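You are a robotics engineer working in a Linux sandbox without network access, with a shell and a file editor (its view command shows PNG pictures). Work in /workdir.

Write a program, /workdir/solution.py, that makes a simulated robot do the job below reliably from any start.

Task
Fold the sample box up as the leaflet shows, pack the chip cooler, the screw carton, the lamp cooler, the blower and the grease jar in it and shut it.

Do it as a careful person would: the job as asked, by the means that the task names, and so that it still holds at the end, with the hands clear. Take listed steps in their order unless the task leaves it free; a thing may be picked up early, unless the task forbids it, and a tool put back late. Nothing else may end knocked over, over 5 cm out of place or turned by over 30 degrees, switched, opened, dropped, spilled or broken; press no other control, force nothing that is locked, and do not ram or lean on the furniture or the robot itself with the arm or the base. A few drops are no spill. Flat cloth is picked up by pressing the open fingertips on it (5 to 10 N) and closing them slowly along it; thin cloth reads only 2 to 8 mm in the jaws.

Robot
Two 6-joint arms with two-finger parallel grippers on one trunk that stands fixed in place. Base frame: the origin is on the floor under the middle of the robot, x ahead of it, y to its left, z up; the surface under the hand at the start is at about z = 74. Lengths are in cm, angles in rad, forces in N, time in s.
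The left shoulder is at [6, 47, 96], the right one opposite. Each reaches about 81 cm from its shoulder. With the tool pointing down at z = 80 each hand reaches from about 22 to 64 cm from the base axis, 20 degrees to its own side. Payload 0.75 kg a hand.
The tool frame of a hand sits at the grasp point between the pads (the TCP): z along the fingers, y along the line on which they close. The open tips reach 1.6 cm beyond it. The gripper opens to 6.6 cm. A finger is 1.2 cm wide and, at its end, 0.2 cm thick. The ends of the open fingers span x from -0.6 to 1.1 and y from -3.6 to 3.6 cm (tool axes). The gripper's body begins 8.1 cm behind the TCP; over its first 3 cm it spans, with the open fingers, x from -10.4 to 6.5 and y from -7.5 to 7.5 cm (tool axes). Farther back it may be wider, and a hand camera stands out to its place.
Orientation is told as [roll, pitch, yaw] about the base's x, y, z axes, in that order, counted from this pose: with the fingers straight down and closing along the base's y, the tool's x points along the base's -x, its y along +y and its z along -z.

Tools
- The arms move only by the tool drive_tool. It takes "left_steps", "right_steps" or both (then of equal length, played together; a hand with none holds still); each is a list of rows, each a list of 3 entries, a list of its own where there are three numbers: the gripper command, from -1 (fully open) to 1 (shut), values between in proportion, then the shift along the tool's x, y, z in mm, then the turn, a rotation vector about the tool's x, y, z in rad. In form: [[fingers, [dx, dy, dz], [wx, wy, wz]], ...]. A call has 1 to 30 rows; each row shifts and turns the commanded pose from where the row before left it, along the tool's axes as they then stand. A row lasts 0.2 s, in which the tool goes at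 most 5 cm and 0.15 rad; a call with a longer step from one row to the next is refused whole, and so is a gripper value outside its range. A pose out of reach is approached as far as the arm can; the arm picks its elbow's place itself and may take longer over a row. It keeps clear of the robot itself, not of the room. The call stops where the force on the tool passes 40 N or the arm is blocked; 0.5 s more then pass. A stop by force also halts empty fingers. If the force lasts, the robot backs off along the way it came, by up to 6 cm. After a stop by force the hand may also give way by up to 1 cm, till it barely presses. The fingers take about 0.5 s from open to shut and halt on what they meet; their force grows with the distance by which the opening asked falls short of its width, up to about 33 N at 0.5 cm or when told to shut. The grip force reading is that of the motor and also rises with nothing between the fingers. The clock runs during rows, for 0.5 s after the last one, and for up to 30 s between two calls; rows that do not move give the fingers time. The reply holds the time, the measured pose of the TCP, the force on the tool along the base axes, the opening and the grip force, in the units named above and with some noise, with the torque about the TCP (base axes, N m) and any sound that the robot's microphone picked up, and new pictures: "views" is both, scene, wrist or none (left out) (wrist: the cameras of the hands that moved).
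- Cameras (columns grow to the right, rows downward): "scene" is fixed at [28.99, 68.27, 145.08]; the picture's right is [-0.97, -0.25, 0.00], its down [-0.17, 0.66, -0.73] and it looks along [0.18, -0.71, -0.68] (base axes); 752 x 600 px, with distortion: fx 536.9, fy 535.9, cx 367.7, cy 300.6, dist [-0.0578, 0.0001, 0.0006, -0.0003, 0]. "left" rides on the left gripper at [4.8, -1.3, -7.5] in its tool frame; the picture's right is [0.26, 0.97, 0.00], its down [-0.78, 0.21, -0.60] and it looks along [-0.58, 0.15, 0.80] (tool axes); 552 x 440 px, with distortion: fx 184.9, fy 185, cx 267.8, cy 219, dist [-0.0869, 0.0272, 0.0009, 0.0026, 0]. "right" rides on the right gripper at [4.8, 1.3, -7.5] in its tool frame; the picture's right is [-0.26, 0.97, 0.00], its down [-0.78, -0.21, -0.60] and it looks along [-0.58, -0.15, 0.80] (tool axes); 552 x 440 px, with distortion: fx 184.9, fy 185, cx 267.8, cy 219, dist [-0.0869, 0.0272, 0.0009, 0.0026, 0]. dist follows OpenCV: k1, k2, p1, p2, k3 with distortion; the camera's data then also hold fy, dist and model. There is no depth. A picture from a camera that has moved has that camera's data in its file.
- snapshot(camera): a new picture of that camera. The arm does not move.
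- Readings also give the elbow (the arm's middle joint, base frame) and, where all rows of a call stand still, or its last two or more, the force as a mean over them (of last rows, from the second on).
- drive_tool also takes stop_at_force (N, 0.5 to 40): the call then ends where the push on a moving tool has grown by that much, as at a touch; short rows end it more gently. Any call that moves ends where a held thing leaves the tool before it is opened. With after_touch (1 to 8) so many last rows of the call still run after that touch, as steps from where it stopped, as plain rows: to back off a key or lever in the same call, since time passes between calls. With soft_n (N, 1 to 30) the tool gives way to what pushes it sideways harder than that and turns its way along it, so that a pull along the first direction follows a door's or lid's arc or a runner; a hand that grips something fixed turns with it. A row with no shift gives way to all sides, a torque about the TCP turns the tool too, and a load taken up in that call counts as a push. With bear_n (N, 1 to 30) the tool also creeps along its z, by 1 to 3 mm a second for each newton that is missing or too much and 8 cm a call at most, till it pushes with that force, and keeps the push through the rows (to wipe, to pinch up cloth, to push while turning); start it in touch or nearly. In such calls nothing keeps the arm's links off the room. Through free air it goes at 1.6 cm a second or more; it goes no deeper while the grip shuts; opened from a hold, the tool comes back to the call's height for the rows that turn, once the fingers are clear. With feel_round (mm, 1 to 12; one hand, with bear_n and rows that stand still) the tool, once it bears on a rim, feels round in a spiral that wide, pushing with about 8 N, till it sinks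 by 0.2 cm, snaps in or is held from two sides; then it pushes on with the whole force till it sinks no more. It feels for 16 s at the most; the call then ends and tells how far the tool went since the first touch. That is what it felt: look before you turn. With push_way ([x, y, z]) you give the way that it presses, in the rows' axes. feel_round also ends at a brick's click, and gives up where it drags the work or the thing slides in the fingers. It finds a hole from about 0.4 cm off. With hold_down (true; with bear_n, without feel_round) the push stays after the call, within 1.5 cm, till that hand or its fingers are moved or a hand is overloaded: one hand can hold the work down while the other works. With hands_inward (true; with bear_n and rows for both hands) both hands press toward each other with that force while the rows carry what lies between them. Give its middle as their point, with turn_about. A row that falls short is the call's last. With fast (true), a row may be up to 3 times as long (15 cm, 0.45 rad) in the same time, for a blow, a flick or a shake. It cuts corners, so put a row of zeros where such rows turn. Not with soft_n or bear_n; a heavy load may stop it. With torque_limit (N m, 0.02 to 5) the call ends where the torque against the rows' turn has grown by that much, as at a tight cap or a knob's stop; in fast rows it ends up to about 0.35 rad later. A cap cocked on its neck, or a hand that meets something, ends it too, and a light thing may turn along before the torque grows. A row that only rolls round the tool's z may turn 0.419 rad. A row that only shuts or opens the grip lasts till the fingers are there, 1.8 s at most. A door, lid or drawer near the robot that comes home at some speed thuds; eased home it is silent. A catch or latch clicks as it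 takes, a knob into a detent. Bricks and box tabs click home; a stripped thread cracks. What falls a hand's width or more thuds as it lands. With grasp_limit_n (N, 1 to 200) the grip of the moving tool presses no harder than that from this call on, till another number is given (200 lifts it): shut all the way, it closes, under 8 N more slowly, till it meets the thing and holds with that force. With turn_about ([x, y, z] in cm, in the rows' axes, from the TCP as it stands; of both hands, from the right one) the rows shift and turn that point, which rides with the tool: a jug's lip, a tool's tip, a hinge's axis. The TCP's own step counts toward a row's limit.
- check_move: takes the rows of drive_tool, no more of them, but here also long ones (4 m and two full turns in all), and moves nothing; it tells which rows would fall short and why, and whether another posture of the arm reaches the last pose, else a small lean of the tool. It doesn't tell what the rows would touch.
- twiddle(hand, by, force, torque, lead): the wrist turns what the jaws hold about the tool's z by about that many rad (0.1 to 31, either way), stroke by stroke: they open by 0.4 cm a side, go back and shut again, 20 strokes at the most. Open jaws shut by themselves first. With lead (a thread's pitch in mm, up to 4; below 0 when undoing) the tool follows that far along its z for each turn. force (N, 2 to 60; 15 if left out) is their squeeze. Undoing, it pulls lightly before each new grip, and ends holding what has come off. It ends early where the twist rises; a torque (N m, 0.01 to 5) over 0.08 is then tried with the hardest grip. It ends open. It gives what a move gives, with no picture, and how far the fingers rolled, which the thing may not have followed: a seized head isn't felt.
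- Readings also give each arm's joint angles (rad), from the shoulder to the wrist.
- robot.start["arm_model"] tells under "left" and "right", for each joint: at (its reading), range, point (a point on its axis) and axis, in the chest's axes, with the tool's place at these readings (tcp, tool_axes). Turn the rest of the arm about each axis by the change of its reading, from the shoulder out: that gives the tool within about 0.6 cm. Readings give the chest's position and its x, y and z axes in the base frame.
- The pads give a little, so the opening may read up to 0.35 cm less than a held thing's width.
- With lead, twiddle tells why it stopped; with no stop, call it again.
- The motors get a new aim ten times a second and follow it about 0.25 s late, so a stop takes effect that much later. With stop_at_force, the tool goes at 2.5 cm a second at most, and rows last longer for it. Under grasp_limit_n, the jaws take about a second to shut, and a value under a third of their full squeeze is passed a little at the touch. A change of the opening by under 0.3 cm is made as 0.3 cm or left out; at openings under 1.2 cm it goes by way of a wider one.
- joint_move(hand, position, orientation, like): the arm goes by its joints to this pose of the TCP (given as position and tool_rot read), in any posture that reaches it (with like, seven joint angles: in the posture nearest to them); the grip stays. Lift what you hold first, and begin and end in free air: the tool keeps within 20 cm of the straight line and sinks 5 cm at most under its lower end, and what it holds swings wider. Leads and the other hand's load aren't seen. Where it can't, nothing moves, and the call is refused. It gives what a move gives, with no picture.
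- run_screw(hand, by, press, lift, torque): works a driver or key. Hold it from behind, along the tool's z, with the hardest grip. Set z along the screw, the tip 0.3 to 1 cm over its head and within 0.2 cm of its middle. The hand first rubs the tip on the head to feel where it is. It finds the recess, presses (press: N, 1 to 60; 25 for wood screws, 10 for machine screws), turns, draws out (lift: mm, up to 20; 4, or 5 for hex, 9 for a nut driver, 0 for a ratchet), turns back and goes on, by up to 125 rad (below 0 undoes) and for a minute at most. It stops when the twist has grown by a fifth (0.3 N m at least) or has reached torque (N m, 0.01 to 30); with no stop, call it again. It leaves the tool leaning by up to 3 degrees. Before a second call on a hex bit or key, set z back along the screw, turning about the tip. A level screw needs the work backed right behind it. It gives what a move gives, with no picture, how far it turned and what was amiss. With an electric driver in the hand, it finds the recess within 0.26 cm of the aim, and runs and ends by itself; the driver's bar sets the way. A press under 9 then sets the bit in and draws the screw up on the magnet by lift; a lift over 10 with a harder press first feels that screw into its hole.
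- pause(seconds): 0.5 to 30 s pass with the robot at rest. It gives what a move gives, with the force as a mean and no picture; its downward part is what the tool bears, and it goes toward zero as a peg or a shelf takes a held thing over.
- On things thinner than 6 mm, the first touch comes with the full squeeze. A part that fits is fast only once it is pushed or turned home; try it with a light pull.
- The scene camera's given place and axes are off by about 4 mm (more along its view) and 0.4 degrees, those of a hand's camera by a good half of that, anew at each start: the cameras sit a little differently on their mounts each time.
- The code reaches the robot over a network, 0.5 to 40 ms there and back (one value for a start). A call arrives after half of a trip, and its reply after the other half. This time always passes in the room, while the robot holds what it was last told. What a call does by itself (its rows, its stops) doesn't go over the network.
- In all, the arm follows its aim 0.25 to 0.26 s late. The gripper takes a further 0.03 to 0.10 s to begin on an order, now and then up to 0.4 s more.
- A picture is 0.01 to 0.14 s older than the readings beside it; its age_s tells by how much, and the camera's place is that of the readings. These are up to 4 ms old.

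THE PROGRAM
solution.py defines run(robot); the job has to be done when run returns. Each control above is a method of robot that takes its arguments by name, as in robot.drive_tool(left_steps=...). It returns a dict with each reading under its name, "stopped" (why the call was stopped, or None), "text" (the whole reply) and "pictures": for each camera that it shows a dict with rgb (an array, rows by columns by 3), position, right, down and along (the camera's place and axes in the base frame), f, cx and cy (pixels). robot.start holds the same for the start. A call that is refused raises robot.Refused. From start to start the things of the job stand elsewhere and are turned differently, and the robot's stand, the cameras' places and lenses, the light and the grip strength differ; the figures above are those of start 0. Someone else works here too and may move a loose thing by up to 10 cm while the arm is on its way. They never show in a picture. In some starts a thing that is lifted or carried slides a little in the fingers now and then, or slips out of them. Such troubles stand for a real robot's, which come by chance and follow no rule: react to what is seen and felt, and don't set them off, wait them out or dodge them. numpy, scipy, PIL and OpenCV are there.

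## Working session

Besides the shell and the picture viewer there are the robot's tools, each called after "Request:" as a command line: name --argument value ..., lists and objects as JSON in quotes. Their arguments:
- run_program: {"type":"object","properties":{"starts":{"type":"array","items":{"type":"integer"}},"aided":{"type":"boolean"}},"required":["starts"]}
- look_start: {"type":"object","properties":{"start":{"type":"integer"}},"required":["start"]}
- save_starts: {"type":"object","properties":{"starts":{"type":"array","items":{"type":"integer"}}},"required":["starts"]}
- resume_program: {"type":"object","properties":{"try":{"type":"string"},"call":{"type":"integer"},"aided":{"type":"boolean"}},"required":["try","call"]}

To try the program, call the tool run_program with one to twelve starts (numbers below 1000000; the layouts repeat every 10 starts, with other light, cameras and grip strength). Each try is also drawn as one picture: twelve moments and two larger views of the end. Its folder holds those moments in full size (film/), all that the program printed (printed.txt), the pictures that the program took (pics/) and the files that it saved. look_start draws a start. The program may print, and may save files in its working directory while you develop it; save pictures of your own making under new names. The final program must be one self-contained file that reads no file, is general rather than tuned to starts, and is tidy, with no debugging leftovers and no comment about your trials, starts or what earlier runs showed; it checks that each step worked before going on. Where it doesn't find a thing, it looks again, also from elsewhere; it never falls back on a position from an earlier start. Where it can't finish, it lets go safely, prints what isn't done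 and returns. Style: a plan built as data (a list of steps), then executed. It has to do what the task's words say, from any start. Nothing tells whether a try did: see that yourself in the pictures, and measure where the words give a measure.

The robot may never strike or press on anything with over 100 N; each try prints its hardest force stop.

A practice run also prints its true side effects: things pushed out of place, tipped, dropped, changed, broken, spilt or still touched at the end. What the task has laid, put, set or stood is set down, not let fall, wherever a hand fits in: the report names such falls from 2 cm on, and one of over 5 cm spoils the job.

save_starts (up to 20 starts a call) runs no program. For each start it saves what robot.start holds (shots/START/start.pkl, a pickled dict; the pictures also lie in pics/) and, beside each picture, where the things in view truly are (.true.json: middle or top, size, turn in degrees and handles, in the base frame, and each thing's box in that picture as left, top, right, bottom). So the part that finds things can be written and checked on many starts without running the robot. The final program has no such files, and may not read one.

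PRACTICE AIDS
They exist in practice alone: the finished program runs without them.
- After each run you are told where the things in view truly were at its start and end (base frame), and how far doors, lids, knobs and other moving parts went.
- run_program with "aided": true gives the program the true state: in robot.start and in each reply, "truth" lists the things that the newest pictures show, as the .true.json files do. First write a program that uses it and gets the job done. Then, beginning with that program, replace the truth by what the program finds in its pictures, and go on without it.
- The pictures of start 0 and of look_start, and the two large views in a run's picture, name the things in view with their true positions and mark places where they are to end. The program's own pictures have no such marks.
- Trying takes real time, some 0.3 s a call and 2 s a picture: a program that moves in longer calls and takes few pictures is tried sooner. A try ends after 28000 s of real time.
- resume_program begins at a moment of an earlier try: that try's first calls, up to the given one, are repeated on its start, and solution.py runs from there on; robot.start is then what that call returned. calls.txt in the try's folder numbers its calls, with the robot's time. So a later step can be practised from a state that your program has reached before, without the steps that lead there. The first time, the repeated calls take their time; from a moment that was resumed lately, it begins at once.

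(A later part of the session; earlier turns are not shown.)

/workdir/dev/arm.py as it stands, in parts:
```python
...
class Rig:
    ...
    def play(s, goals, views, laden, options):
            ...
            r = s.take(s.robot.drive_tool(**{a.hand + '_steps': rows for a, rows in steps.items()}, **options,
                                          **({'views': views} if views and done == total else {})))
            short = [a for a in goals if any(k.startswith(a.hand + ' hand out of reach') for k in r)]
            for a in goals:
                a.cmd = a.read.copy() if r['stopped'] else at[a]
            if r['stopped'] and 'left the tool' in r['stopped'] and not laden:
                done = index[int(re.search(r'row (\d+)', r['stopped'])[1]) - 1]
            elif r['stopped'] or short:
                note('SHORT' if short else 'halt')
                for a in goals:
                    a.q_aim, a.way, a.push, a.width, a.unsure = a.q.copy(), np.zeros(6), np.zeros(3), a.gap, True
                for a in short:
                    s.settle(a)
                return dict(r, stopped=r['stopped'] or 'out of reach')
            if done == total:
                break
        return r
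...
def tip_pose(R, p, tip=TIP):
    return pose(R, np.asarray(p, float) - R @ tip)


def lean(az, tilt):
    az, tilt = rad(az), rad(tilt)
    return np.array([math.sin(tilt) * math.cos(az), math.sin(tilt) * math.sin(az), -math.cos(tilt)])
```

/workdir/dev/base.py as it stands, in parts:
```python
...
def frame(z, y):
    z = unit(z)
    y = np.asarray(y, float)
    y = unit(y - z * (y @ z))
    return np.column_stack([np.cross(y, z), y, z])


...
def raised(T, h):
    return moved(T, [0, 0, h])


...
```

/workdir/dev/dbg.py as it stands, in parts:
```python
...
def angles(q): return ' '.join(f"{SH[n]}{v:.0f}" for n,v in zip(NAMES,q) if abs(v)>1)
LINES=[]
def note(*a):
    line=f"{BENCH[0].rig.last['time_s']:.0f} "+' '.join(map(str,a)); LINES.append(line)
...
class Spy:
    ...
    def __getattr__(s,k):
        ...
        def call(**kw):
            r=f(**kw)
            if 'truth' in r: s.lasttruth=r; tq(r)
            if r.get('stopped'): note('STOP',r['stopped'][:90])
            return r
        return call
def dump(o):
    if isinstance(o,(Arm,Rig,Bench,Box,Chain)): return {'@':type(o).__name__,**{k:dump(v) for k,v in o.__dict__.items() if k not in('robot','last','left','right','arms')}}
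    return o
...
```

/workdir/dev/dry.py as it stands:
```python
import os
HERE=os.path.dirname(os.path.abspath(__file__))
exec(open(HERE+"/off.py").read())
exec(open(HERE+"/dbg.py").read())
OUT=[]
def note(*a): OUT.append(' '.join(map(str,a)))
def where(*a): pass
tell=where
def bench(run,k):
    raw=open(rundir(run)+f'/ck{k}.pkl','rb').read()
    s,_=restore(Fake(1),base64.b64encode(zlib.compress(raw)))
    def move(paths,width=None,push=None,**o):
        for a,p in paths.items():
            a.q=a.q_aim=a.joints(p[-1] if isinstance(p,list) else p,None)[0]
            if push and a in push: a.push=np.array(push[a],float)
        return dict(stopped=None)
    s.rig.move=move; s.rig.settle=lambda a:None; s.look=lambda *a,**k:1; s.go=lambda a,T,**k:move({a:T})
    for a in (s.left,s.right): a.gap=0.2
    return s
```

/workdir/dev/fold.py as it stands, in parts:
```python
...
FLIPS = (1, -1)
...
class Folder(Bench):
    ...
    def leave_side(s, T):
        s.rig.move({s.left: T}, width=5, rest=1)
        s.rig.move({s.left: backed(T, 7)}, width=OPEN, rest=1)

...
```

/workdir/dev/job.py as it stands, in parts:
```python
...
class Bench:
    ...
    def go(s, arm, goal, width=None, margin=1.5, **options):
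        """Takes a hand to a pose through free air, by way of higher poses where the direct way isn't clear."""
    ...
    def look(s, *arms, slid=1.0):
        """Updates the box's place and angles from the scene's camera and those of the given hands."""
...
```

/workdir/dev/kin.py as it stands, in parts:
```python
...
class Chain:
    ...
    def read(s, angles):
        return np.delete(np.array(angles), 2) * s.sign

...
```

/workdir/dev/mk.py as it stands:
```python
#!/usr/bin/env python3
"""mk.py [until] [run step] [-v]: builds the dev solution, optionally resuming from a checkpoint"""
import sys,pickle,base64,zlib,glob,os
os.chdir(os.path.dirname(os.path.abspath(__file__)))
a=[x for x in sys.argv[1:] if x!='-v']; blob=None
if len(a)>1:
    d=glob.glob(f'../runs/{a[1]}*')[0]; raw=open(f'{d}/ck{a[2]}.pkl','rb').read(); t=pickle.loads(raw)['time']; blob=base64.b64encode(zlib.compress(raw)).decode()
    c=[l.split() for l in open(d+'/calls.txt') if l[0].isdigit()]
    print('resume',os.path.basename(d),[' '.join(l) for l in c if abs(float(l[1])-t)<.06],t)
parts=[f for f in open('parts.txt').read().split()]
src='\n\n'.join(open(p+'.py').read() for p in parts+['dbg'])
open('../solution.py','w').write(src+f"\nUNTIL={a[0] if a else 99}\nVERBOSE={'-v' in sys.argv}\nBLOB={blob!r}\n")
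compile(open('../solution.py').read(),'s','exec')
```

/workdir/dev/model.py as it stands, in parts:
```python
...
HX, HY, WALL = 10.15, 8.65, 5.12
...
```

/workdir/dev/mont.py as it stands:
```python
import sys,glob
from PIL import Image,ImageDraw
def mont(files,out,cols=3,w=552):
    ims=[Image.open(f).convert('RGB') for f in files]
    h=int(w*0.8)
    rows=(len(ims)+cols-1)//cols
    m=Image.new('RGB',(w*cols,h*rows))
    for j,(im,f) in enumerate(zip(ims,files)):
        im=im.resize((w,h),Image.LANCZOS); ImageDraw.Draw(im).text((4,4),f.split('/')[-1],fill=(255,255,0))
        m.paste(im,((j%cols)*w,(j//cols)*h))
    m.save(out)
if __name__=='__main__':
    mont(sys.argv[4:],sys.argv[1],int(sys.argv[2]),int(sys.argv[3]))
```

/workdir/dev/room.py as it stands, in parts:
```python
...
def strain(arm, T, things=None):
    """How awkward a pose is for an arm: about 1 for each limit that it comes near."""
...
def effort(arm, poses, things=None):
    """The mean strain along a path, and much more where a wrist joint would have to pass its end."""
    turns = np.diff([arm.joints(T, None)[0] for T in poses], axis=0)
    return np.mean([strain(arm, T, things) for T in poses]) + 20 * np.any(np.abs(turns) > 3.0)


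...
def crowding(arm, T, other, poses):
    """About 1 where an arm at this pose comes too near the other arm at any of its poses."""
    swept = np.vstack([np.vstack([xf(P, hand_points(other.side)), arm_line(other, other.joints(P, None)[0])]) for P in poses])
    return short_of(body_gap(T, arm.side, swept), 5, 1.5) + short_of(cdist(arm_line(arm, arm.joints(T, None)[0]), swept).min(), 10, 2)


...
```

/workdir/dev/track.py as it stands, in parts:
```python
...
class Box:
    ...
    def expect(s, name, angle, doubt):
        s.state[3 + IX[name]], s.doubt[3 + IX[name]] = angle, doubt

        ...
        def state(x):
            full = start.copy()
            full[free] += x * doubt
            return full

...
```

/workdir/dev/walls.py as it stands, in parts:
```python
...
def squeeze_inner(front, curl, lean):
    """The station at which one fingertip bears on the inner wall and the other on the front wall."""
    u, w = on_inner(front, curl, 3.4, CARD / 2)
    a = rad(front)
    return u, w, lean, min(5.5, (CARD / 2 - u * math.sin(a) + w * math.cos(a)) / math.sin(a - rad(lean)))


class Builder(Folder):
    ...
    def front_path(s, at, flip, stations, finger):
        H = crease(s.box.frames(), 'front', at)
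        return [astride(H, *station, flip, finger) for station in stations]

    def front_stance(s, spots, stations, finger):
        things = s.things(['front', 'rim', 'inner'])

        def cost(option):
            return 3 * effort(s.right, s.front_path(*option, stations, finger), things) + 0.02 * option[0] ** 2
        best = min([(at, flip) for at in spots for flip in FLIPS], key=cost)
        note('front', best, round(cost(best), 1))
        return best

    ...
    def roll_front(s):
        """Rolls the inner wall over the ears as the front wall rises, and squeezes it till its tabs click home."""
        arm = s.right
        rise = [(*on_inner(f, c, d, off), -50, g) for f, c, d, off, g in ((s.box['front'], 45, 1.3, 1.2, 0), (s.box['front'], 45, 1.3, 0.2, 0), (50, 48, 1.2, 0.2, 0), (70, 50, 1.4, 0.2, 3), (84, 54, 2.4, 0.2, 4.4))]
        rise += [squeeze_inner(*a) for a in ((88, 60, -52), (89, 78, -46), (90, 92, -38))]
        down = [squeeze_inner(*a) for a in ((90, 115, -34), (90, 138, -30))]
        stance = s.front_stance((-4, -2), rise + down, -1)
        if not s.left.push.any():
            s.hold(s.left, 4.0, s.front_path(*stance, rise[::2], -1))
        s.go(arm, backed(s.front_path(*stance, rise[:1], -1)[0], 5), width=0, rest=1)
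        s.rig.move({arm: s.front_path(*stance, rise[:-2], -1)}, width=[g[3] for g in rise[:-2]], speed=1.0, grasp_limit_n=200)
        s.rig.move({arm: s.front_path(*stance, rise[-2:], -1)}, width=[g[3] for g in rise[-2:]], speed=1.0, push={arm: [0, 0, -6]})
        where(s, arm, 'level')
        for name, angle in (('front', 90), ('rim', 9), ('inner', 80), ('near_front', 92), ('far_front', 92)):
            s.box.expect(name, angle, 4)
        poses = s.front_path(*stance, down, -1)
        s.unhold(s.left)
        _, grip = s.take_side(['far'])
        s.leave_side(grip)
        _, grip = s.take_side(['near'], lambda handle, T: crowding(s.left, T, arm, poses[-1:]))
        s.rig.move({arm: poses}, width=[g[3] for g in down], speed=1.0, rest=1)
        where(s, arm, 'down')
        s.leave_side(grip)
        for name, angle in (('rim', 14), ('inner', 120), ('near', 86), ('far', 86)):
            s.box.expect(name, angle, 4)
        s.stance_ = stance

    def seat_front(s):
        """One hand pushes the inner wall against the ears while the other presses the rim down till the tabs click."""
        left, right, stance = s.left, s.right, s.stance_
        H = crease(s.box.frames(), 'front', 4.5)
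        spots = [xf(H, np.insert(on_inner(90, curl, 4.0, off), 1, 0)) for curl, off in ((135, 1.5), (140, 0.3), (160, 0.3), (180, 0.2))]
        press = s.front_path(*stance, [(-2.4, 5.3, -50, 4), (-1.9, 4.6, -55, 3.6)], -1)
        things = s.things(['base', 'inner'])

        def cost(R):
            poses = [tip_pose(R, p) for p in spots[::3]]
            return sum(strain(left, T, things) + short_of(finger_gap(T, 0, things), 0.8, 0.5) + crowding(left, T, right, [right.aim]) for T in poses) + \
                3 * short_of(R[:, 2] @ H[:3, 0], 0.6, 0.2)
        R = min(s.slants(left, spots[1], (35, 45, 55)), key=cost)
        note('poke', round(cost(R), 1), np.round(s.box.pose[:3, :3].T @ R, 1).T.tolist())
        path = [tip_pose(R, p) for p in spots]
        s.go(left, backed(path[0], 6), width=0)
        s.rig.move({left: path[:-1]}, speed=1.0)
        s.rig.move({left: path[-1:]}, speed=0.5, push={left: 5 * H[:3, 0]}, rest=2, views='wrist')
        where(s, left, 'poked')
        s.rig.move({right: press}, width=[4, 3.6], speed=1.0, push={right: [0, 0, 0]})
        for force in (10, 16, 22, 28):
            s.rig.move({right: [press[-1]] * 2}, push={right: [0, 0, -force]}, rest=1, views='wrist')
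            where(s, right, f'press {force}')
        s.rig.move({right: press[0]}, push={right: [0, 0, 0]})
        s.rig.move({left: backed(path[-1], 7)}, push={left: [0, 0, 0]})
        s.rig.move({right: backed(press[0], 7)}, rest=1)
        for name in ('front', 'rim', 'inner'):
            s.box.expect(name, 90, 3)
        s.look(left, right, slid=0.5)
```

```bash
cd /workdir/dev; python - <<'E'
s=open('walls.py').read()
a=s.index("    def seat_front(s):")
s=s[:a]+'''    def rim_presses(s, pinch):
        """Poses, easiest first, from which the left fingertips press on the rim beside the right hand's pinch."""
        poses = [s.box.pose @ tip_pose(frame(lean(0, slant), [flip, 0, 0]), [x, 0.6 - HY, WALL + 0.6])
                 for x in (-7.5, -6) for slant in (15, 25, 35, 45) for flip in FLIPS]
        return sorted(((strain(s.left, T) + crowding(s.left, T, s.right, [pinch]), k, T) for k, T in enumerate(poses)))

    def seat_front(s):
        """Presses the rim down, beside the light pinch that keeps the inner wall in, till the tabs click."""
        left, right = s.left, s.right
        cost, _, T = s.rim_presses(right.aim)[0]
        note('press', round(cost, 1), _)
        s.go(left, raised(T, 3), width=0)
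        s.rig.move({right: right.aim}, width=1.6)
        s.rig.move({right: right.aim}, width=0, grasp_limit_n=7, rest=1, push={right: [0, 0, -6]})
        where(s, right, 'light')
        s.rig.move({left: raised(T, 0.3)}, speed=0.7, rest=1, views='wrist')
        for force in (8, 14, 20, 26):
            s.rig.move({left: [T] * 2}, push={left: [0, 0, -force]}, rest=1)
            where(s, left, f'press {force}')
        s.rig.move({left: raised(T, 3)}, push={left: [0, 0, 0]})
        s.rig.move({right: right.aim}, width=4, grasp_limit_n=200, push={right: [0, 0, 0]}, rest=1)
        s.rig.move({right: raised(right.aim, 8)}, rest=1)
        for name in ('front', 'rim', 'inner'):
            s.box.expect(name, 90, 3)
        s.look(left, right, slid=0.5)
'''
s=s.replace("""((90, 115, -34), (90, 138, -30))]
        stance = s.front_stance((-4, -2), rise + down, -1)""","""((90, 115, -26), (90, 135, -16), (90, 155, -8), (90, 178, 0))]
        stance = s.front_stance((1, 3), rise + down, -1, lambda path: s.rim_presses(path[-1])[0][0])""")
s=s.replace("""        where(s, arm, 'down')
        s.leave_side(grip)
        for name, angle in (('rim', 14), ('inner', 120), ('near', 86), ('far', 86)):
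            s.box.expect(name, angle, 4)
        s.stance_ = stance
""","""        for squeeze in range(6):
            s.rig.move({arm: poses[-1]}, width=0, rest=2, push={arm: [0, 0, 0]})
            where(s, arm, 'shut')
            if arm.gap < 1.0:
                break
        s.leave_side(grip)
        for name, angle in (('rim', 55), ('inner', 122), ('near', 88), ('far', 88)):
            s.box.expect(name, angle, 4)
""")
s=s.replace("def front_stance(s, spots, stations, finger):","def front_stance(s, spots, stations, finger, more=lambda path: 0.0):")
s=s.replace("""            return 3 * effort(s.right, s.front_path(*option, stations, finger), things) + 0.02 * option[0] ** 2""","""            path = s.front_path(*option, stations, finger)
            return 3 * effort(s.right, path, things) + 0.02 * option[0] ** 2 + more(path)""")
open('walls.py','w').write(s)
E
cat > an17.py <<'E'
from dry import *
for place in ((39.5,4,-5),(39,2,-5),(39,4,-15),(39,4,5),(41,3,0)):
    s=bench('055',9); s.box.state[:3]=place; OUT.clear()
    down = [squeeze_inner(90,178,0)]
    for at in (1,3,5):
        for flip in FLIPS:
            T=s.front_path(at,flip,down,-1)[0]; p=s.rim_presses(T)[0]
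            print(place,at,flip,round(strain(s.right,T),1),round(p[0],1),p[1],round(strain(s.left,p[2]),1))
E
python an17.py;./mk.py 11 055 9
```

```text
(39.5, 4, -5) 1 1 1.0 24.7 15 1.7
(39.5, 4, -5) 1 -1 1.3 2.1 15 1.7
(39.5, 4, -5) 3 1 1.9 18.9 15 1.7
(39.5, 4, -5) 3 -1 2.4 0.4 2 0.1
(39.5, 4, -5) 5 1 3.2 12.2 15 1.7
(39.5, 4, -5) 5 -1 3.7 0.1 2 0.1
(39, 2, -5) 1 1 0.2 26.5 15 3.5
(39, 2, -5) 1 -1 0.3 3.4 2 1.2
(39, 2, -5) 3 1 0.6 20.7 15 3.5
(39, 2, -5) 3 -1 0.9 1.4 2 1.2
(39, 2, -5) 5 1 1.4 13.9 15 3.5
(39, 2, -5) 5 -1 1.8 1.2 2 1.2
(39, 4, -15) 1 1 0.4 27.7 9 0.0
(39, 4, -15) 1 -1 0.6 3.9 2 1.7
(39, 4, -15) 3 1 0.8 23.4 2 1.7
(39, 4, -15) 3 -1 1.0 1.7 10 0.3
(39, 4, -15) 5 1 1.4 16.8 7 11.5
(39, 4, -15) 5 -1 1.7 0.3 10 0.3
(39, 4, 5) 1 1 1.5 22.8 6 4.2
(39, 4, 5) 1 -1 2.0 1.5 15 1.1
(39, 4, 5) 3 1 2.9 16.9 6 4.2
(39, 4, 5) 3 -1 3.6 1.1 15 1.1
(39, 4, 5) 5 1 4.8 9.4 6 4.2
(39, 4, 5) 5 -1 5.6 1.1 15 1.1
(41, 3, 0) 1 1 1.5 19.3 6 0.8
(41, 3, 0) 1 -1 2.0 0.8 6 0.8
(41, 3, 0) 3 1 2.8 13.4 6 0.8
(41, 3, 0) 3 -1 3.4 0.7 14 0.7
(41, 3, 0) 5 1 4.5 6.0 6 0.8
(41, 3, 0) 5 -1 5.3 0.7 14 0.7
resume 055_start1 ['607 927.7 s drive_tool', '608 927.7 s snapshot'] 927.7
```

Request:
resume_program --try "055_start1" --call 608 --aided true

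```text
start 1: the program ran to its end; ended at 990 s after 39 calls; force stops 0; side effects: none; picture: runs/061_start1/film.png
truly, at the start (base frame, cm): sample box middle [42.0, 3.9, 74.1], turned 13.0 degrees; chip cooler middle [36.5, -21.9, 75.2], turned -65.0 degrees; sample box inside top [42.0, 4.0, 74.3], turned 13.0 degrees; screw carton middle [42.6, -34.2, 75.1], turned -107.0 degrees; lamp cooler middle [46.3, -25.4, 75.2], turned -98.0 degrees; blower middle [60.3, -19.6, 75.0], turned -125.0 degrees; grease jar middle [57.0, -35.9, 75.4], turned -105.0 degrees; sample box left side middle [29.6, 1.0, 74.1], turned to 0.0 degrees (shut 90.0, open 0.0); sample box left back ear middle [27.1, 11.9, 74.1], turned to 0.0 degrees (shut 90.0, open 0.0); sample box left front ear middle [32.1, -9.9, 74.1], turned to -0.0 degrees (shut 90.0, open 0.0); sample box back wall middle [39.5, 14.8, 74.1], turned to -0.0 degrees (shut 90.0, open 0.0); sample box front wall middle [44.5, -7.1, 74.1], turned to -0.0 degrees (shut 90.0, open 0.0); sample box wall top middle [45.2, -9.9, 74.1], turned to -0.0 degrees (shut 90.0, open 0.0); sample box left lid wing middle [25.6, 23.0, 74.1], turned to 0.0 degrees (shut 90.0, open 0.0); sample box inner wall middle [45.8, -12.6, 74.1], turned to -0.0 degrees (shut 90.0, open 0.0); sample box lid middle [37.1, 25.3, 74.1], turned to -0.0 degrees (shut 90.0, open 0.0)
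truly, at the end (base frame, cm): sample box middle [39.8, 4.0, 74.1], turned -5.0 degrees; chip cooler middle [36.5, -21.9, 75.2], turned -65.0 degrees; sample box inside top [39.8, 4.2, 74.3], turned -5.0 degrees; screw carton middle [42.6, -34.2, 75.1], turned -107.0 degrees; lamp cooler middle [46.3, -25.4, 75.2], turned -98.0 degrees; blower middle [60.3, -19.6, 75.0], turned -125.0 degrees; grease jar middle [57.0, -35.9, 75.4], turned -105.0 degrees; sample box inner wall middle [38.9, -5.4, 79.7], turned to 70.0 degrees (shut 90.0, open 0.0); sample box left front ear middle [31.2, -3.9, 77.2], turned to 82.1 degrees (shut 90.0, open 0.0); sample box wall top middle [38.7, -7.7, 78.5], turned to 37.3 degrees (shut 90.0, open 0.0); sample box right front ear middle [46.5, -5.4, 77.1], turned to 81.8 degrees (shut 90.0, open 0.0); sample box front wall middle [38.8, -6.2, 76.2], turned to 52.2 degrees (shut 90.0, open 0.0); sample box left side middle [29.1, 5.0, 76.7], turned to 78.5 degrees (shut 90.0, open 0.0); sample box right side middle [50.2, 3.1, 76.7], turned to 82.4 degrees (shut 90.0, open 0.0); sample box left back ear middle [32.7, 13.5, 77.2], turned to 81.8 degrees (shut 90.0, open 0.0); sample box right back ear middle [48.2, 11.9, 77.1], turned to 84.7 degrees (shut 90.0, open 0.0)
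truly, parts that move: sample box left side turns from 90 (shut) to 0 (open) degrees: 0 at the start, 0 to 89.8 on the way, 78.5 at the end; sample box left back ear turns from 90 (shut) to 0 (open) degrees: 0 at the start, 0 to 82.1 on the way, 81.8 at the end; sample box left front ear turns from 90 (shut) to 0 (open) degrees: -0 at the start, -0 to 94.4 on the way, 82.1 at the end; sample box back wall turns from 90 (shut) to 0 (open) degrees: -0 at the start, -0 to -0 on the way, -0 at the end; sample box front wall turns from 90 (shut) to 0 (open) degrees: -0 at the start, -0 to 90.6 on the way, 52.2 at the end; sample box wall top turns from 90 (shut) to 0 (open) degrees: -0 at the start, -0 to 68.4 on the way, 37.3 at the end; sample box left lid wing turns from 90 (shut) to 0 (open) degrees: 0 at the start, 0 to 0 on the way, 0 at the end; sample box inner wall turns from 90 (shut) to 0 (open) degrees: -0 at the start, -0 to 124.9 on the way, 70 at the end
```

```bash
cd /workdir/dev; ./n
```

```text
/workdir/runs/061_start1
928 == 9 roll_front
928 front (3, -1) 1.4
939 level r tip[3.4 -7.1 4.7] err[0.4 -0.1 0.4] gap4.77 g3.2 F[-8. -8. 10.] n77 f80 nF94 fF89 nB82 fB85 F89 R8 I79 [39.8 4.2 -5.] 
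941 take ('far', 4.5, -1, -24) 1.6
943 look#0 561 0.88 [39.5 4.2 -5.] n78 f80 nF92 fF92 nB83 fB86 F89 R10 I82 | d[-0.3 -0. 0.] n78 f80 nF93 fF89 nB82 fB85 F88 R10 I84
947 took l tip[10.2 4.3 2.2] err[0.1 -0.2 0.] gap0.21 g25.5 F[-4. 5. 6.] n79 f89 nF93 fF89 nB82 fB85 F88 R10 I86 [39.8 4.2 -5.] 
950 take ('near', 2, 1, 12) 0.2
953 look#1 555 0.88 [39.5 4.1 -5.2] n80 f83 nF92 fF92 nB83 fB86 F88 R10 I82 | d[-0.3 -0.1 -0.2] n79 f84 nF92 fF89 nB82 fB85 F88 R10 I88
957 took l tip[-10.2 1.7 2.] err[-0. -0.3 -0.1] gap0.19 g25.6 F[-2. 4. 6.] n90 f83 nF89 fF89 nB82 fB85 F87 R10 I89 [39.8 4.2 -5.] 
961 shut r tip[3.3 -8.3 2.4] err[0.2 -0. 0.5] gap1.04 g21.6 F[-14. -18. 9.] n90 f87 nF90 fF89 nB82 fB85 F91 R49 I124 [39.8 4.2 -5.] 
962 shut r tip[3.4 -8.3 2.4] err[0.3 -0.1 0.5] gap0.93 g18.6 F[-12. -18. 9.] n90 f88 nF90 fF89 nB82 fB85 F91 R53 I123 [39.8 4.2 -5.] 
965 == 10 seat_front
965 press 0.3 2
979 light r tip[3.4 -8.3 2.] err[0.3 -0.1 0.1] gap1.27 g5.1 F[6. 7. 9.] n88 f88 nF90 fF89 nB82 fB85 F90 R52 I121 [39.8 4.1 -5.] 
982 press 8 l tip[-7.5 -7.8 5.6] err[-0. 0.2 -0.1] gap0.0 g18.4 F[6. -6. 11.] n88 f88 nF90 fF89 nB82 fB85 F90 R60 I119 [39.8 4.2 -5.] 
983 press 14 l tip[-7.6 -7.8 5.6] err[-0.1 0.2 -0.1] gap0.0 g18.6 F[9. -8. 15.] n88 f88 nF90 fF89 nB82 fB85 F90 R62 I118 [39.8 4.2 -5.] 
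984 press 20 l tip[-7.7 -7.8 5.6] err[-0.2 0.3 -0.1] gap0.0 g18.5 F[15. -12. 23.] n88 f88 nF90 fF89 nB82 fB85 F90 R66 I114 [39.8 4.2 -5.] 
985 SHORT
986 press 26 l tip[-7.7 -7.7 5.5] err[0. 0. 0.] gap0.0 g18.4 F[-1. 2. 8.] n88 f88 nF90 fF89 nB82 fB85 F90 R68 I112 [39.8 4.2 -5.] 
989 look#2 602 0.86 [39.4 3.7 -5.1] n79 f82 nF103 fF96 nB83 fB83 F54 R88 I90 | d[-0.4 -0.3 -0.1] n78 f82 nF82 fF82 nB82 fB85 F52 R37 I70
```

```bash
cd /workdir; ls runs/061_start1/pics runs/061_start1/film | tr '\n' ' '; cd runs/061_start1; python ../../dev/mont.py /tmp/m.png 2 700 $(ls pics/*_left.png | tail -2) $(ls pics/*_right.png | tail -1) $(ls film/* | tail -2 | head -1); tail -14 calls.txt
```

```text
runs/061_start1/film: 00_928s.png 01_928s.png 02_928s.png 03_928s.png 04_943s.png 05_943s.png 06_953s.png 07_953s.png 08_989s.png 09_989s.png 10_990s.png 11_990s.png  runs/061_start1/pics: 665_scene.json 665_scene.png 673_scene.json 673_scene.png 674_left.json 674_left.png 680_scene.json 680_scene.png 681_left.json 681_left.png 693_left.json 693_left.png 702_scene.json 702_scene.png 703_left.json 703_left.png 704_right.json 704_right.png 634 977.7 s drive_tool
635 978.6 s drive_tool
636 980.1 s drive_tool
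637 981.8 s drive_tool
638 982.9 s drive_tool
639 984.1 s drive_tool
640 984.8 s drive_tool
641 985.6 s joint_move
642 986.9 s drive_tool
643 987.9 s drive_tool
644 989.4 s drive_tool
645 989.4 s snapshot
646 989.5 s snapshot
647 989.5 s snapshot
```

View /tmp/m.png

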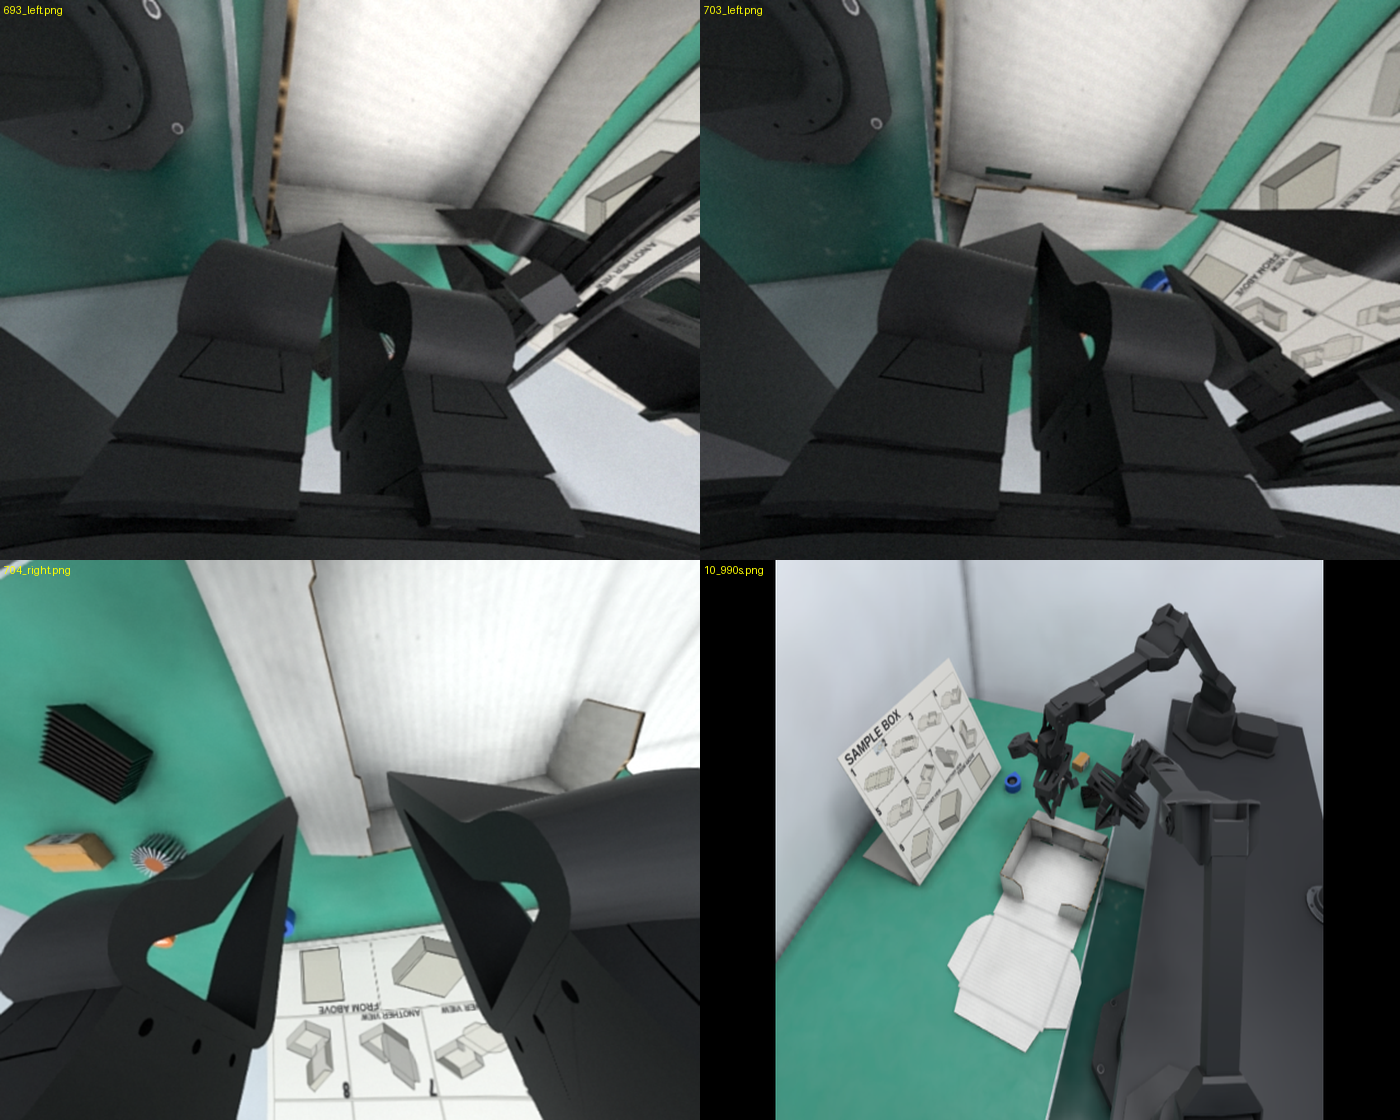

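```bash
cd /workdir/dev; python - <<'E'
s=open('walls.py').read()
s=s.replace("""        for force in (8, 14, 20, 26):
            s.rig.move({left: [T] * 2}, push={left: [0, 0, -force]}, rest=1)
            where(s, left, f'press {force}')
""","""        for force in (14, 20, 20, 20):
            s.rig.move({left: [T] * 2}, push={left: [0, 0, -force]}, rest=4)
            where(s, left, f'press {force}')
        for w in (1.6, 2.2, 3.0):
            s.rig.move({right: right.aim}, width=w, grasp_limit_n=200, rest=4, views='wrist')
            where(s, right, f'open {w}')
        for k in range(3):
            s.rig.move({right: right.aim}, width=0, rest=4)
            where(s, right, f'shut')
""")
open('walls.py','w').write(s)
s=open('arm.py').read()
s=s.replace("note('SHORT' if short else 'halt')","note('HALT', [f'{k}: {v}' for k, v in r.items() if 'out of reach' in k])")
open('arm.py','w').write(s)
E
./mk.py 11 061 10
```

```text
resume 061_start1 ['631 964.9 s drive_tool'] 964.9
```

Request:
resume_program --try "061_start1" --call 631 --aided true

```text
start 1: the program ran to its end; ended at 1003 s after 22 calls; force stops 0; side effects: none; picture: runs/062_start1/film.png
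truly, at the start (base frame, cm): sample box middle [42.0, 3.9, 74.1], turned 13.0 degrees; chip cooler middle [36.5, -21.9, 75.2], turned -65.0 degrees; sample box inside top [42.0, 4.0, 74.3], turned 13.0 degrees; screw carton middle [42.6, -34.2, 75.1], turned -107.0 degrees; lamp cooler middle [46.3, -25.4, 75.2], turned -98.0 degrees; blower middle [60.3, -19.6, 75.0], turned -125.0 degrees; grease jar middle [57.0, -35.9, 75.4], turned -105.0 degrees; sample box left side middle [29.6, 1.0, 74.1], turned to 0.0 degrees (shut 90.0, open 0.0); sample box left back ear middle [27.1, 11.9, 74.1], turned to 0.0 degrees (shut 90.0, open 0.0); sample box left front ear middle [32.1, -9.9, 74.1], turned to -0.0 degrees (shut 90.0, open 0.0); sample box back wall middle [39.5, 14.8, 74.1], turned to -0.0 degrees (shut 90.0, open 0.0); sample box front wall middle [44.5, -7.1, 74.1], turned to -0.0 degrees (shut 90.0, open 0.0); sample box wall top middle [45.2, -9.9, 74.1], turned to -0.0 degrees (shut 90.0, open 0.0); sample box left lid wing middle [25.6, 23.0, 74.1], turned to 0.0 degrees (shut 90.0, open 0.0); sample box inner wall middle [45.8, -12.6, 74.1], turned to -0.0 degrees (shut 90.0, open 0.0); sample box lid middle [37.1, 25.3, 74.1], turned to -0.0 degrees (shut 90.0, open 0.0)
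truly, at the end (base frame, cm): sample box middle [39.6, 4.2, 74.2], turned -5.0 degrees; chip cooler middle [36.5, -21.9, 75.2], turned -65.0 degrees; sample box inside top [39.6, 4.4, 74.3], turned -5.0 degrees; screw carton middle [42.6, -34.2, 75.1], turned -107.0 degrees; lamp cooler middle [46.3, -25.4, 75.2], turned -98.0 degrees; blower middle [60.3, -19.6, 75.0], turned -125.0 degrees; grease jar middle [57.0, -35.9, 75.4], turned -105.0 degrees; sample box wall top middle [38.8, -4.1, 79.3], turned to 79.4 degrees (shut 90.0, open 0.0); sample box left front ear middle [31.6, -3.4, 76.8], turned to 89.6 degrees (shut 90.0, open 0.0); sample box inner wall middle [38.9, -3.7, 76.9], turned to 99.6 degrees (shut 90.0, open 0.0); sample box front wall middle [38.8, -4.4, 76.7], turned to 89.5 degrees (shut 90.0, open 0.0); sample box left side middle [29.5, 5.2, 76.7], turned to 88.9 degrees (shut 90.0, open 0.0); sample box right side middle [49.8, 3.3, 76.7], turned to 88.9 degrees (shut 90.0, open 0.0); sample box left back ear middle [33.1, 13.6, 76.8], turned to 82.0 degrees (shut 90.0, open 0.0); sample box right back ear middle [47.7, 12.1, 76.8], turned to 84.9 degrees (shut 90.0, open 0.0); sample box back wall middle [40.7, 15.4, 74.2], turned to -0.0 degrees (shut 90.0, open 0.0)
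truly, parts that move: sample box left side turns from 90 (shut) to 0 (open) degrees: 0 at the start, 0 to 89.8 on the way, 88.9 at the end; sample box left back ear turns from 90 (shut) to 0 (open) degrees: 0 at the start, 0 to 82.1 on the way, 82 at the end; sample box left front ear turns from 90 (shut) to 0 (open) degrees: -0 at the start, -0 to 94.4 on the way, 89.6 at the end; sample box back wall turns from 90 (shut) to 0 (open) degrees: -0 at the start, -0 to -0 on the way, -0 at the end; sample box front wall turns from 90 (shut) to 0 (open) degrees: -0 at the start, -0 to 90.6 on the way, 89.5 at the end; sample box wall top turns from 90 (shut) to 0 (open) degrees: -0 at the start, -0 to 81 on the way, 79.4 at the end; sample box left lid wing turns from 90 (shut) to 0 (open) degrees: 0 at the start, 0 to 0 on the way, 0 at the end; sample box inner wall turns from 90 (shut) to 0 (open) degrees: -0 at the start, -0 to 124.9 on the way, 99.6 at the end
```

```bash
cd /workdir/dev; W=300 ./n
```

```text
/workdir/runs/062_start1
965 == 10 seat_front
965 press 0.3 2
979 light r tip[3.4 -8.3 2.1] err[0.3 -0. 0.2] gap1.23 g3.5 F[-7. -10. 7.] n88 f88 nF90 fF90 nB82 fB85 F90 R52 I121 [39.8 4.1 -5.] 
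982 press 14 l tip[-7.6 -7.8 5.6] err[-0.1 0.3 -0.1] gap0.0 g18.1 F[12. -18. 17.] n88 f88 nF90 fF90 nB82 fB85 F90 R62 I117 [39.8 4.2 -5.] 
984 press 20 l tip[-7.7 -7.7 5.6] err[-0.2 0.3 -0.2] gap0.0 g18.4 F[14. -12. 22.] n88 f88 nF90 fF90 nB82 fB85 F90 R68 I112 [39.8 4.2 -5.] 
986 press 20 l tip[-7.7 -7.7 5.5] err[-0.2 0.3 -0.2] gap0.0 g18.8 F[14. -11. 21.] n88 f88 nF90 fF90 nB82 fB85 F90 R71 I109 [39.8 4.2 -5.] 
988 press 20 l tip[-7.7 -7.7 5.5] err[-0.2 0.4 -0.2] gap0.0 g18.9 F[13. -10. 22.] n88 f88 nF90 fF90 nB82 fB85 F90 R74 I106 [39.8 4.2 -5.] 
990 open 1.6 r tip[3.3 -8.4 1.8] err[0.2 -0.1 -0.2] gap1.58 g0.0 F[6. 7. -1.] n89 f89 nF90 fF90 nB82 fB85 F90 R80 I99 [39.7 4.2 -5.] 
992 open 2.2 r tip[3.3 -8.4 1.7] err[0.2 -0.1 -0.2] gap2.17 g0.1 F[6. 8. -1.] n89 f89 nF90 fF90 nB82 fB85 F90 R80 I99 [39.7 4.2 -5.] 
994 open 3.0 r tip[3.4 -8.3 1.7] err[0.3 -0.1 -0.3] gap2.96 g0.1 F[5. 8. -1.] n89 f89 nF90 fF90 nB82 fB85 F90 R80 I99 [39.7 4.2 -6.] 
996 shut r tip[3.3 -8.3 1.6] err[0.2 -0.1 -0.3] gap0.84 g26.0 F[10. 12. 1.] n89 f89 nF90 fF90 nB82 fB85 F90 R81 I100 [39.6 4.2 -5.] 
997 shut r tip[3.3 -8.3 1.6] err[0.2 -0.1 -0.3] gap0.84 g25.6 F[9. 11. 1.] n89 f89 nF90 fF90 nB82 fB85 F90 R81 I100 [39.6 4.2 -5.] 
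999 shut r tip[3.3 -8.3 1.6] err[0.2 -0.1 -0.3] gap0.84 g26.3 F[7. 9. 0.] n89 f89 nF90 fF90 nB82 fB85 F90 R81 I99 [39.6 4.2 -5.] 
1002 look#0 694 0.81 [39.4 4.2 -5.1] n89 f90 nF92 fF91 nB83 fB86 F89 R89 I89 | d[-0.2 0. -0.1] n89 f89 nF90 fF90 nB82 fB85 F90 R79 I100
```

```bash
cd /workdir/dev; python - <<'E'
s=open('dbg.py').read()
s=s.replace("""            if r.get('stopped'): note('STOP',r['stopped'][:90])
""","""            if r.get('stopped'): note('STOP',r['stopped'][:90])
            odd={a:b for a,b in r.items() if a not in s.start and a not in('stopped','truth','text','pictures') and 'mean' not in a}
            if odd: note('ODD',k,str(odd)[:250])
            if TEXT: note(r['text'])
""")
s=s.replace("LINES=[]\n","LINES=[]; TEXT=[]\n")
open('dbg.py','w').write(s)
s=open('walls.py').read()
a=s.index("        for force in (14, 20, 20, 20):"); b=s.index("        s.rig.move({left: raised(T, 3)}, push")
s=s[:a]+"""        for force in (14, 22, 22):
            s.rig.move({left: [T] * 2}, push={left: [0, 0, -force]}, rest=4)
            where(s, left, f'press {force}')
        TEXT.append(1)
        s.rig.move({right: right.aim}, width=1.6, grasp_limit_n=200, rest=4)
        TEXT.clear()
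        where(s, right, f'open')
        for force in (26, 30, 30):
            s.rig.move({left: [T] * 2}, push={left: [0, 0, -force]}, rest=4)
            where(s, left, f'press {force}')
"""+s[b:]
open('walls.py','w').write(s)
E
./mk.py 11 061 10
```

```text
resume 061_start1 ['631 964.9 s drive_tool'] 964.9
```

Request:
resume_program --try "061_start1" --call 631 --aided true

```text
start 1: the program ran to its end; ended at 998 s after 24 calls; force stops 0; side effects: none; picture: runs/063_start1/film.png
truly, at the start (base frame, cm): sample box middle [42.0, 3.9, 74.1], turned 13.0 degrees; chip cooler middle [36.5, -21.9, 75.2], turned -65.0 degrees; sample box inside top [42.0, 4.0, 74.3], turned 13.0 degrees; screw carton middle [42.6, -34.2, 75.1], turned -107.0 degrees; lamp cooler middle [46.3, -25.4, 75.2], turned -98.0 degrees; blower middle [60.3, -19.6, 75.0], turned -125.0 degrees; grease jar middle [57.0, -35.9, 75.4], turned -105.0 degrees; sample box left side middle [29.6, 1.0, 74.1], turned to 0.0 degrees (shut 90.0, open 0.0); sample box left back ear middle [27.1, 11.9, 74.1], turned to 0.0 degrees (shut 90.0, open 0.0); sample box left front ear middle [32.1, -9.9, 74.1], turned to -0.0 degrees (shut 90.0, open 0.0); sample box back wall middle [39.5, 14.8, 74.1], turned to -0.0 degrees (shut 90.0, open 0.0); sample box front wall middle [44.5, -7.1, 74.1], turned to -0.0 degrees (shut 90.0, open 0.0); sample box wall top middle [45.2, -9.9, 74.1], turned to -0.0 degrees (shut 90.0, open 0.0); sample box left lid wing middle [25.6, 23.0, 74.1], turned to 0.0 degrees (shut 90.0, open 0.0); sample box inner wall middle [45.8, -12.6, 74.1], turned to -0.0 degrees (shut 90.0, open 0.0); sample box lid middle [37.1, 25.3, 74.1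], turned to -0.0 degrees (shut 90.0, open 0.0)
truly, at the end (base frame, cm): sample box middle [39.7, 4.1, 74.2], turned -5.0 degrees; chip cooler middle [36.5, -21.9, 75.2], turned -65.0 degrees; sample box inside top [39.7, 4.3, 74.3], turned -5.0 degrees; screw carton middle [42.6, -34.2, 75.1], turned -107.0 degrees; lamp cooler middle [46.3, -25.4, 75.2], turned -98.0 degrees; blower middle [60.3, -19.6, 75.0], turned -125.0 degrees; grease jar middle [57.0, -35.9, 75.4], turned -105.0 degrees; sample box wall top middle [38.9, -4.2, 79.3], turned to 81.1 degrees (shut 90.0, open 0.0); sample box left front ear middle [31.7, -3.5, 76.8], turned to 89.6 degrees (shut 90.0, open 0.0); sample box inner wall middle [39.0, -3.8, 76.8], turned to 98.0 degrees (shut 90.0, open 0.0); sample box front wall middle [38.9, -4.5, 76.7], turned to 89.5 degrees (shut 90.0, open 0.0); sample box left side middle [29.6, 5.1, 76.7], turned to 88.8 degrees (shut 90.0, open 0.0); sample box right side middle [49.9, 3.1, 76.7], turned to 88.8 degrees (shut 90.0, open 0.0); sample box left back ear middle [33.2, 13.5, 76.8], turned to 82.0 degrees (shut 90.0, open 0.0); sample box right back ear middle [47.8, 11.9, 76.8], turned to 85.0 degrees (shut 90.0, open 0.0); sample box back wall middle [40.8, 15.3, 74.2], turned to -0.1 degrees (shut 90.0, open 0.0)
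truly, parts that move: sample box left side turns from 90 (shut) to 0 (open) degrees: 0 at the start, 0 to 89.8 on the way, 88.8 at the end; sample box left back ear turns from 90 (shut) to 0 (open) degrees: 0 at the start, 0 to 82.1 on the way, 82 at the end; sample box left front ear turns from 90 (shut) to 0 (open) degrees: -0 at the start, -0 to 90 on the way, 89.6 at the end; sample box back wall turns from 90 (shut) to 0 (open) degrees: -0 at the start, -0.7 to 0.5 on the way, -0.1 at the end; sample box front wall turns from 90 (shut) to 0 (open) degrees: -0 at the start, -0 to 90.5 on the way, 89.5 at the end; sample box wall top turns from 90 (shut) to 0 (open) degrees: -0 at the start, -0 to 81.1 on the way, 81.1 at the end; sample box left lid wing turns from 90 (shut) to 0 (open) degrees: 0 at the start, 0 to 0.1 on the way, 0.1 at the end; sample box inner wall turns from 90 (shut) to 0 (open) degrees: -0 at the start, -0 to 121.1 on the way, 98 at the end
```

```bash
cd /workdir/dev; W=300 ./n
```

```text
/workdir/runs/063_start1
965 == 10 seat_front
965 press 0.3 2
977 ODD drive_tool {"right joints allow a turn about the tool's z of": [2.094, -3.84]}
978 ODD drive_tool {"right joints allow a turn about the tool's z of": [2.094, -4.014]}
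979 light r tip[3.4 -8.3 2.1] err[0.3 0. 0.1] gap1.23 g4.8 F[8. 7. 8.] n88 f88 nF90 fF89 nB82 fB85 F90 R52 I121 [39.8 4.1 -5.] 
982 press 14 l tip[-7.6 -7.8 5.6] err[-0.1 0.3 -0.1] gap0.0 g17.8 F[10. -10. 15.] n88 f88 nF90 fF89 nB82 fB85 F90 R64 I115 [39.8 4.2 -5.] 
982 ODD drive_tool {'left hand out of reach, approached as far as the arm can': "row 2 (row 2: the arm would meet the robot's body; short by 0.4 cm and 0.017 rad)"}
983 HALT ["left hand out of reach, approached as far as the arm can: row 2 (row 2: the arm would meet the robot's body; short by 0.4 cm and 0.017 rad)"]
984 press 22 l tip[-7.7 -7.7 5.5] err[0. 0. 0.] gap0.0 g18.5 F[0. 2. 8.] n88 f88 nF90 fF89 nB82 fB85 F90 R70 I110 [39.8 4.2 -5.] 
984 ODD drive_tool {'left hand out of reach, approached as far as the arm can': "row 3 (row 3: the arm would meet the robot's body; short by 0.5 cm and 0.017 rad)"}
985 HALT ["left hand out of reach, approached as far as the arm can: row 3 (row 3: the arm would meet the robot's body; short by 0.5 cm and 0.017 rad)"]
986 press 22 l tip[-7.7 -7.7 5.5] err[0. 0. 0.] gap0.0 g18.1 F[-1. 2. 8.] n88 f88 nF90 fF89 nB82 fB85 F90 R72 I108 [39.8 4.2 -5.] 
986 ODD drive_tool {"right joints allow a turn about the tool's z of": [2.094, -3.84]}
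986 time_s: 988.0
left_position: [30.09, -4.2, 81.46]
left_tool_rot: [0.391, -0.086, -1.578]
left_force: [-0.4, 0.9, 7.7]
left_mean force: [-0.79, 1.35, 8.05]
left_torque: [0.09, 0.04, 0.1]
left_grip_width: 0.0
left_grip_force: 18.7
left_joint angles: [1.25, 0.78, 0.0, 1.248, -0.426, 0.948, -0.089]
left_elbow: [14.02, 22.98, 113.09]
right_position: [42.74, -4.53, 77.41]
right_tool_rot: [-0.018, -0.01, -0.068]
right_force: [7.3, 7.9, 0.6]
right_mean force: [8.33, 9.97, 0.31]
right_torque: [-0.18, 0.1, 0.01]
right_grip_width: 1.58
right_grip_force: 0.0
right_joint angles: [0.864, 0.977, 0.0, 0.951, -0.019, 1.222, 0.937]
right_elbow: [24.29, -25.58, 107.88]
right joints allow a turn about the tool's z of: [2.094, -3.84]
chest position: [0.0, -0.0, 96.01]
chest axes: [[1.0, 0.0, 0.0001], [0.0, 1.0, 0.0], [-0.0001, 0.0, 1.0]]
stops so far: 9, the hardest at 44 N
988 open r tip[3.4 -8.4 1.7] err[0.2 -0.2 -0.2] gap1.58 g0.0 F[7. 8. 1.] n88 f88 nF90 fF89 nB82 fB85 F90 R72 I107 [39.8 4.2 -5.] 
988 ODD drive_tool {'left hand out of reach, approached as far as the arm can': "row 3 (row 3: the arm would meet the robot's body; short by 1.4 cm and 0.052 rad)", 'heard': 'click, click'}
989 HALT ["left hand out of reach, approached as far as the arm can: row 3 (row 3: the arm would meet the robot's body; short by 1.4 cm and 0.052 rad)"]
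990 press 26 l tip[-7.9 -7.6 5.5] err[0. 0. 0.] gap0.0 g18.2 F[-1. 1. 6.] n89 f89 nF90 fF89 nB82 fB85 F90 R81 I98 [39.8 4.2 -5.] 
990 ODD drive_tool {'left hand out of reach, approached as far as the arm can': "row 3 (row 3: the arm would meet the robot's body; short by 2.6 cm and 0.087 rad)"}
991 HALT ["left hand out of reach, approached as far as the arm can: row 3 (row 3: the arm would meet the robot's body; short by 2.6 cm and 0.087 rad)"]
992 press 30 l tip[-8. -7.7 5.4] err[0. 0. 0.] gap0.0 g18.1 F[-2. 2. 9.] n89 f89 nF90 fF89 nB82 fB85 F90 R81 I98 [39.7 4.1 -5.] 
992 ODD drive_tool {'left hand out of reach, approached as far as the arm can': "row 3 (row 3: the arm would meet the robot's body; short by 2.6 cm and 0.087 rad)"}
993 HALT ["left hand out of reach, approached as far as the arm can: row 3 (row 3: the arm would meet the robot's body; short by 2.6 cm and 0.087 rad)"]
994 press 30 l tip[-8. -7.7 5.4] err[0. 0. 0.] gap0.0 g18.3 F[-1. 1. 8.] n89 f89 nF90 fF89 nB82 fB85 F90 R81 I98 [39.7 4.1 -5.] 
995 ODD drive_tool {"right joints allow a turn about the tool's z of": [2.094, -4.014]}
996 ODD drive_tool {"right joints allow a turn about the tool's z of": [2.094, -4.014]}
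997 ODD snapshot {'taken': ''}
997 ODD snapshot {'taken': ''}
997 ODD snapshot {'taken': ''}
997 look#0 691 0.81 [39.5 4.1 -5.3] n89 f90 nF92 fF92 nB83 fB86 F89 R90 I90 | d[-0.2 -0. -0.3] n89 f89 nF90 fF89 nB82 fB85 F90 R81 I98
```

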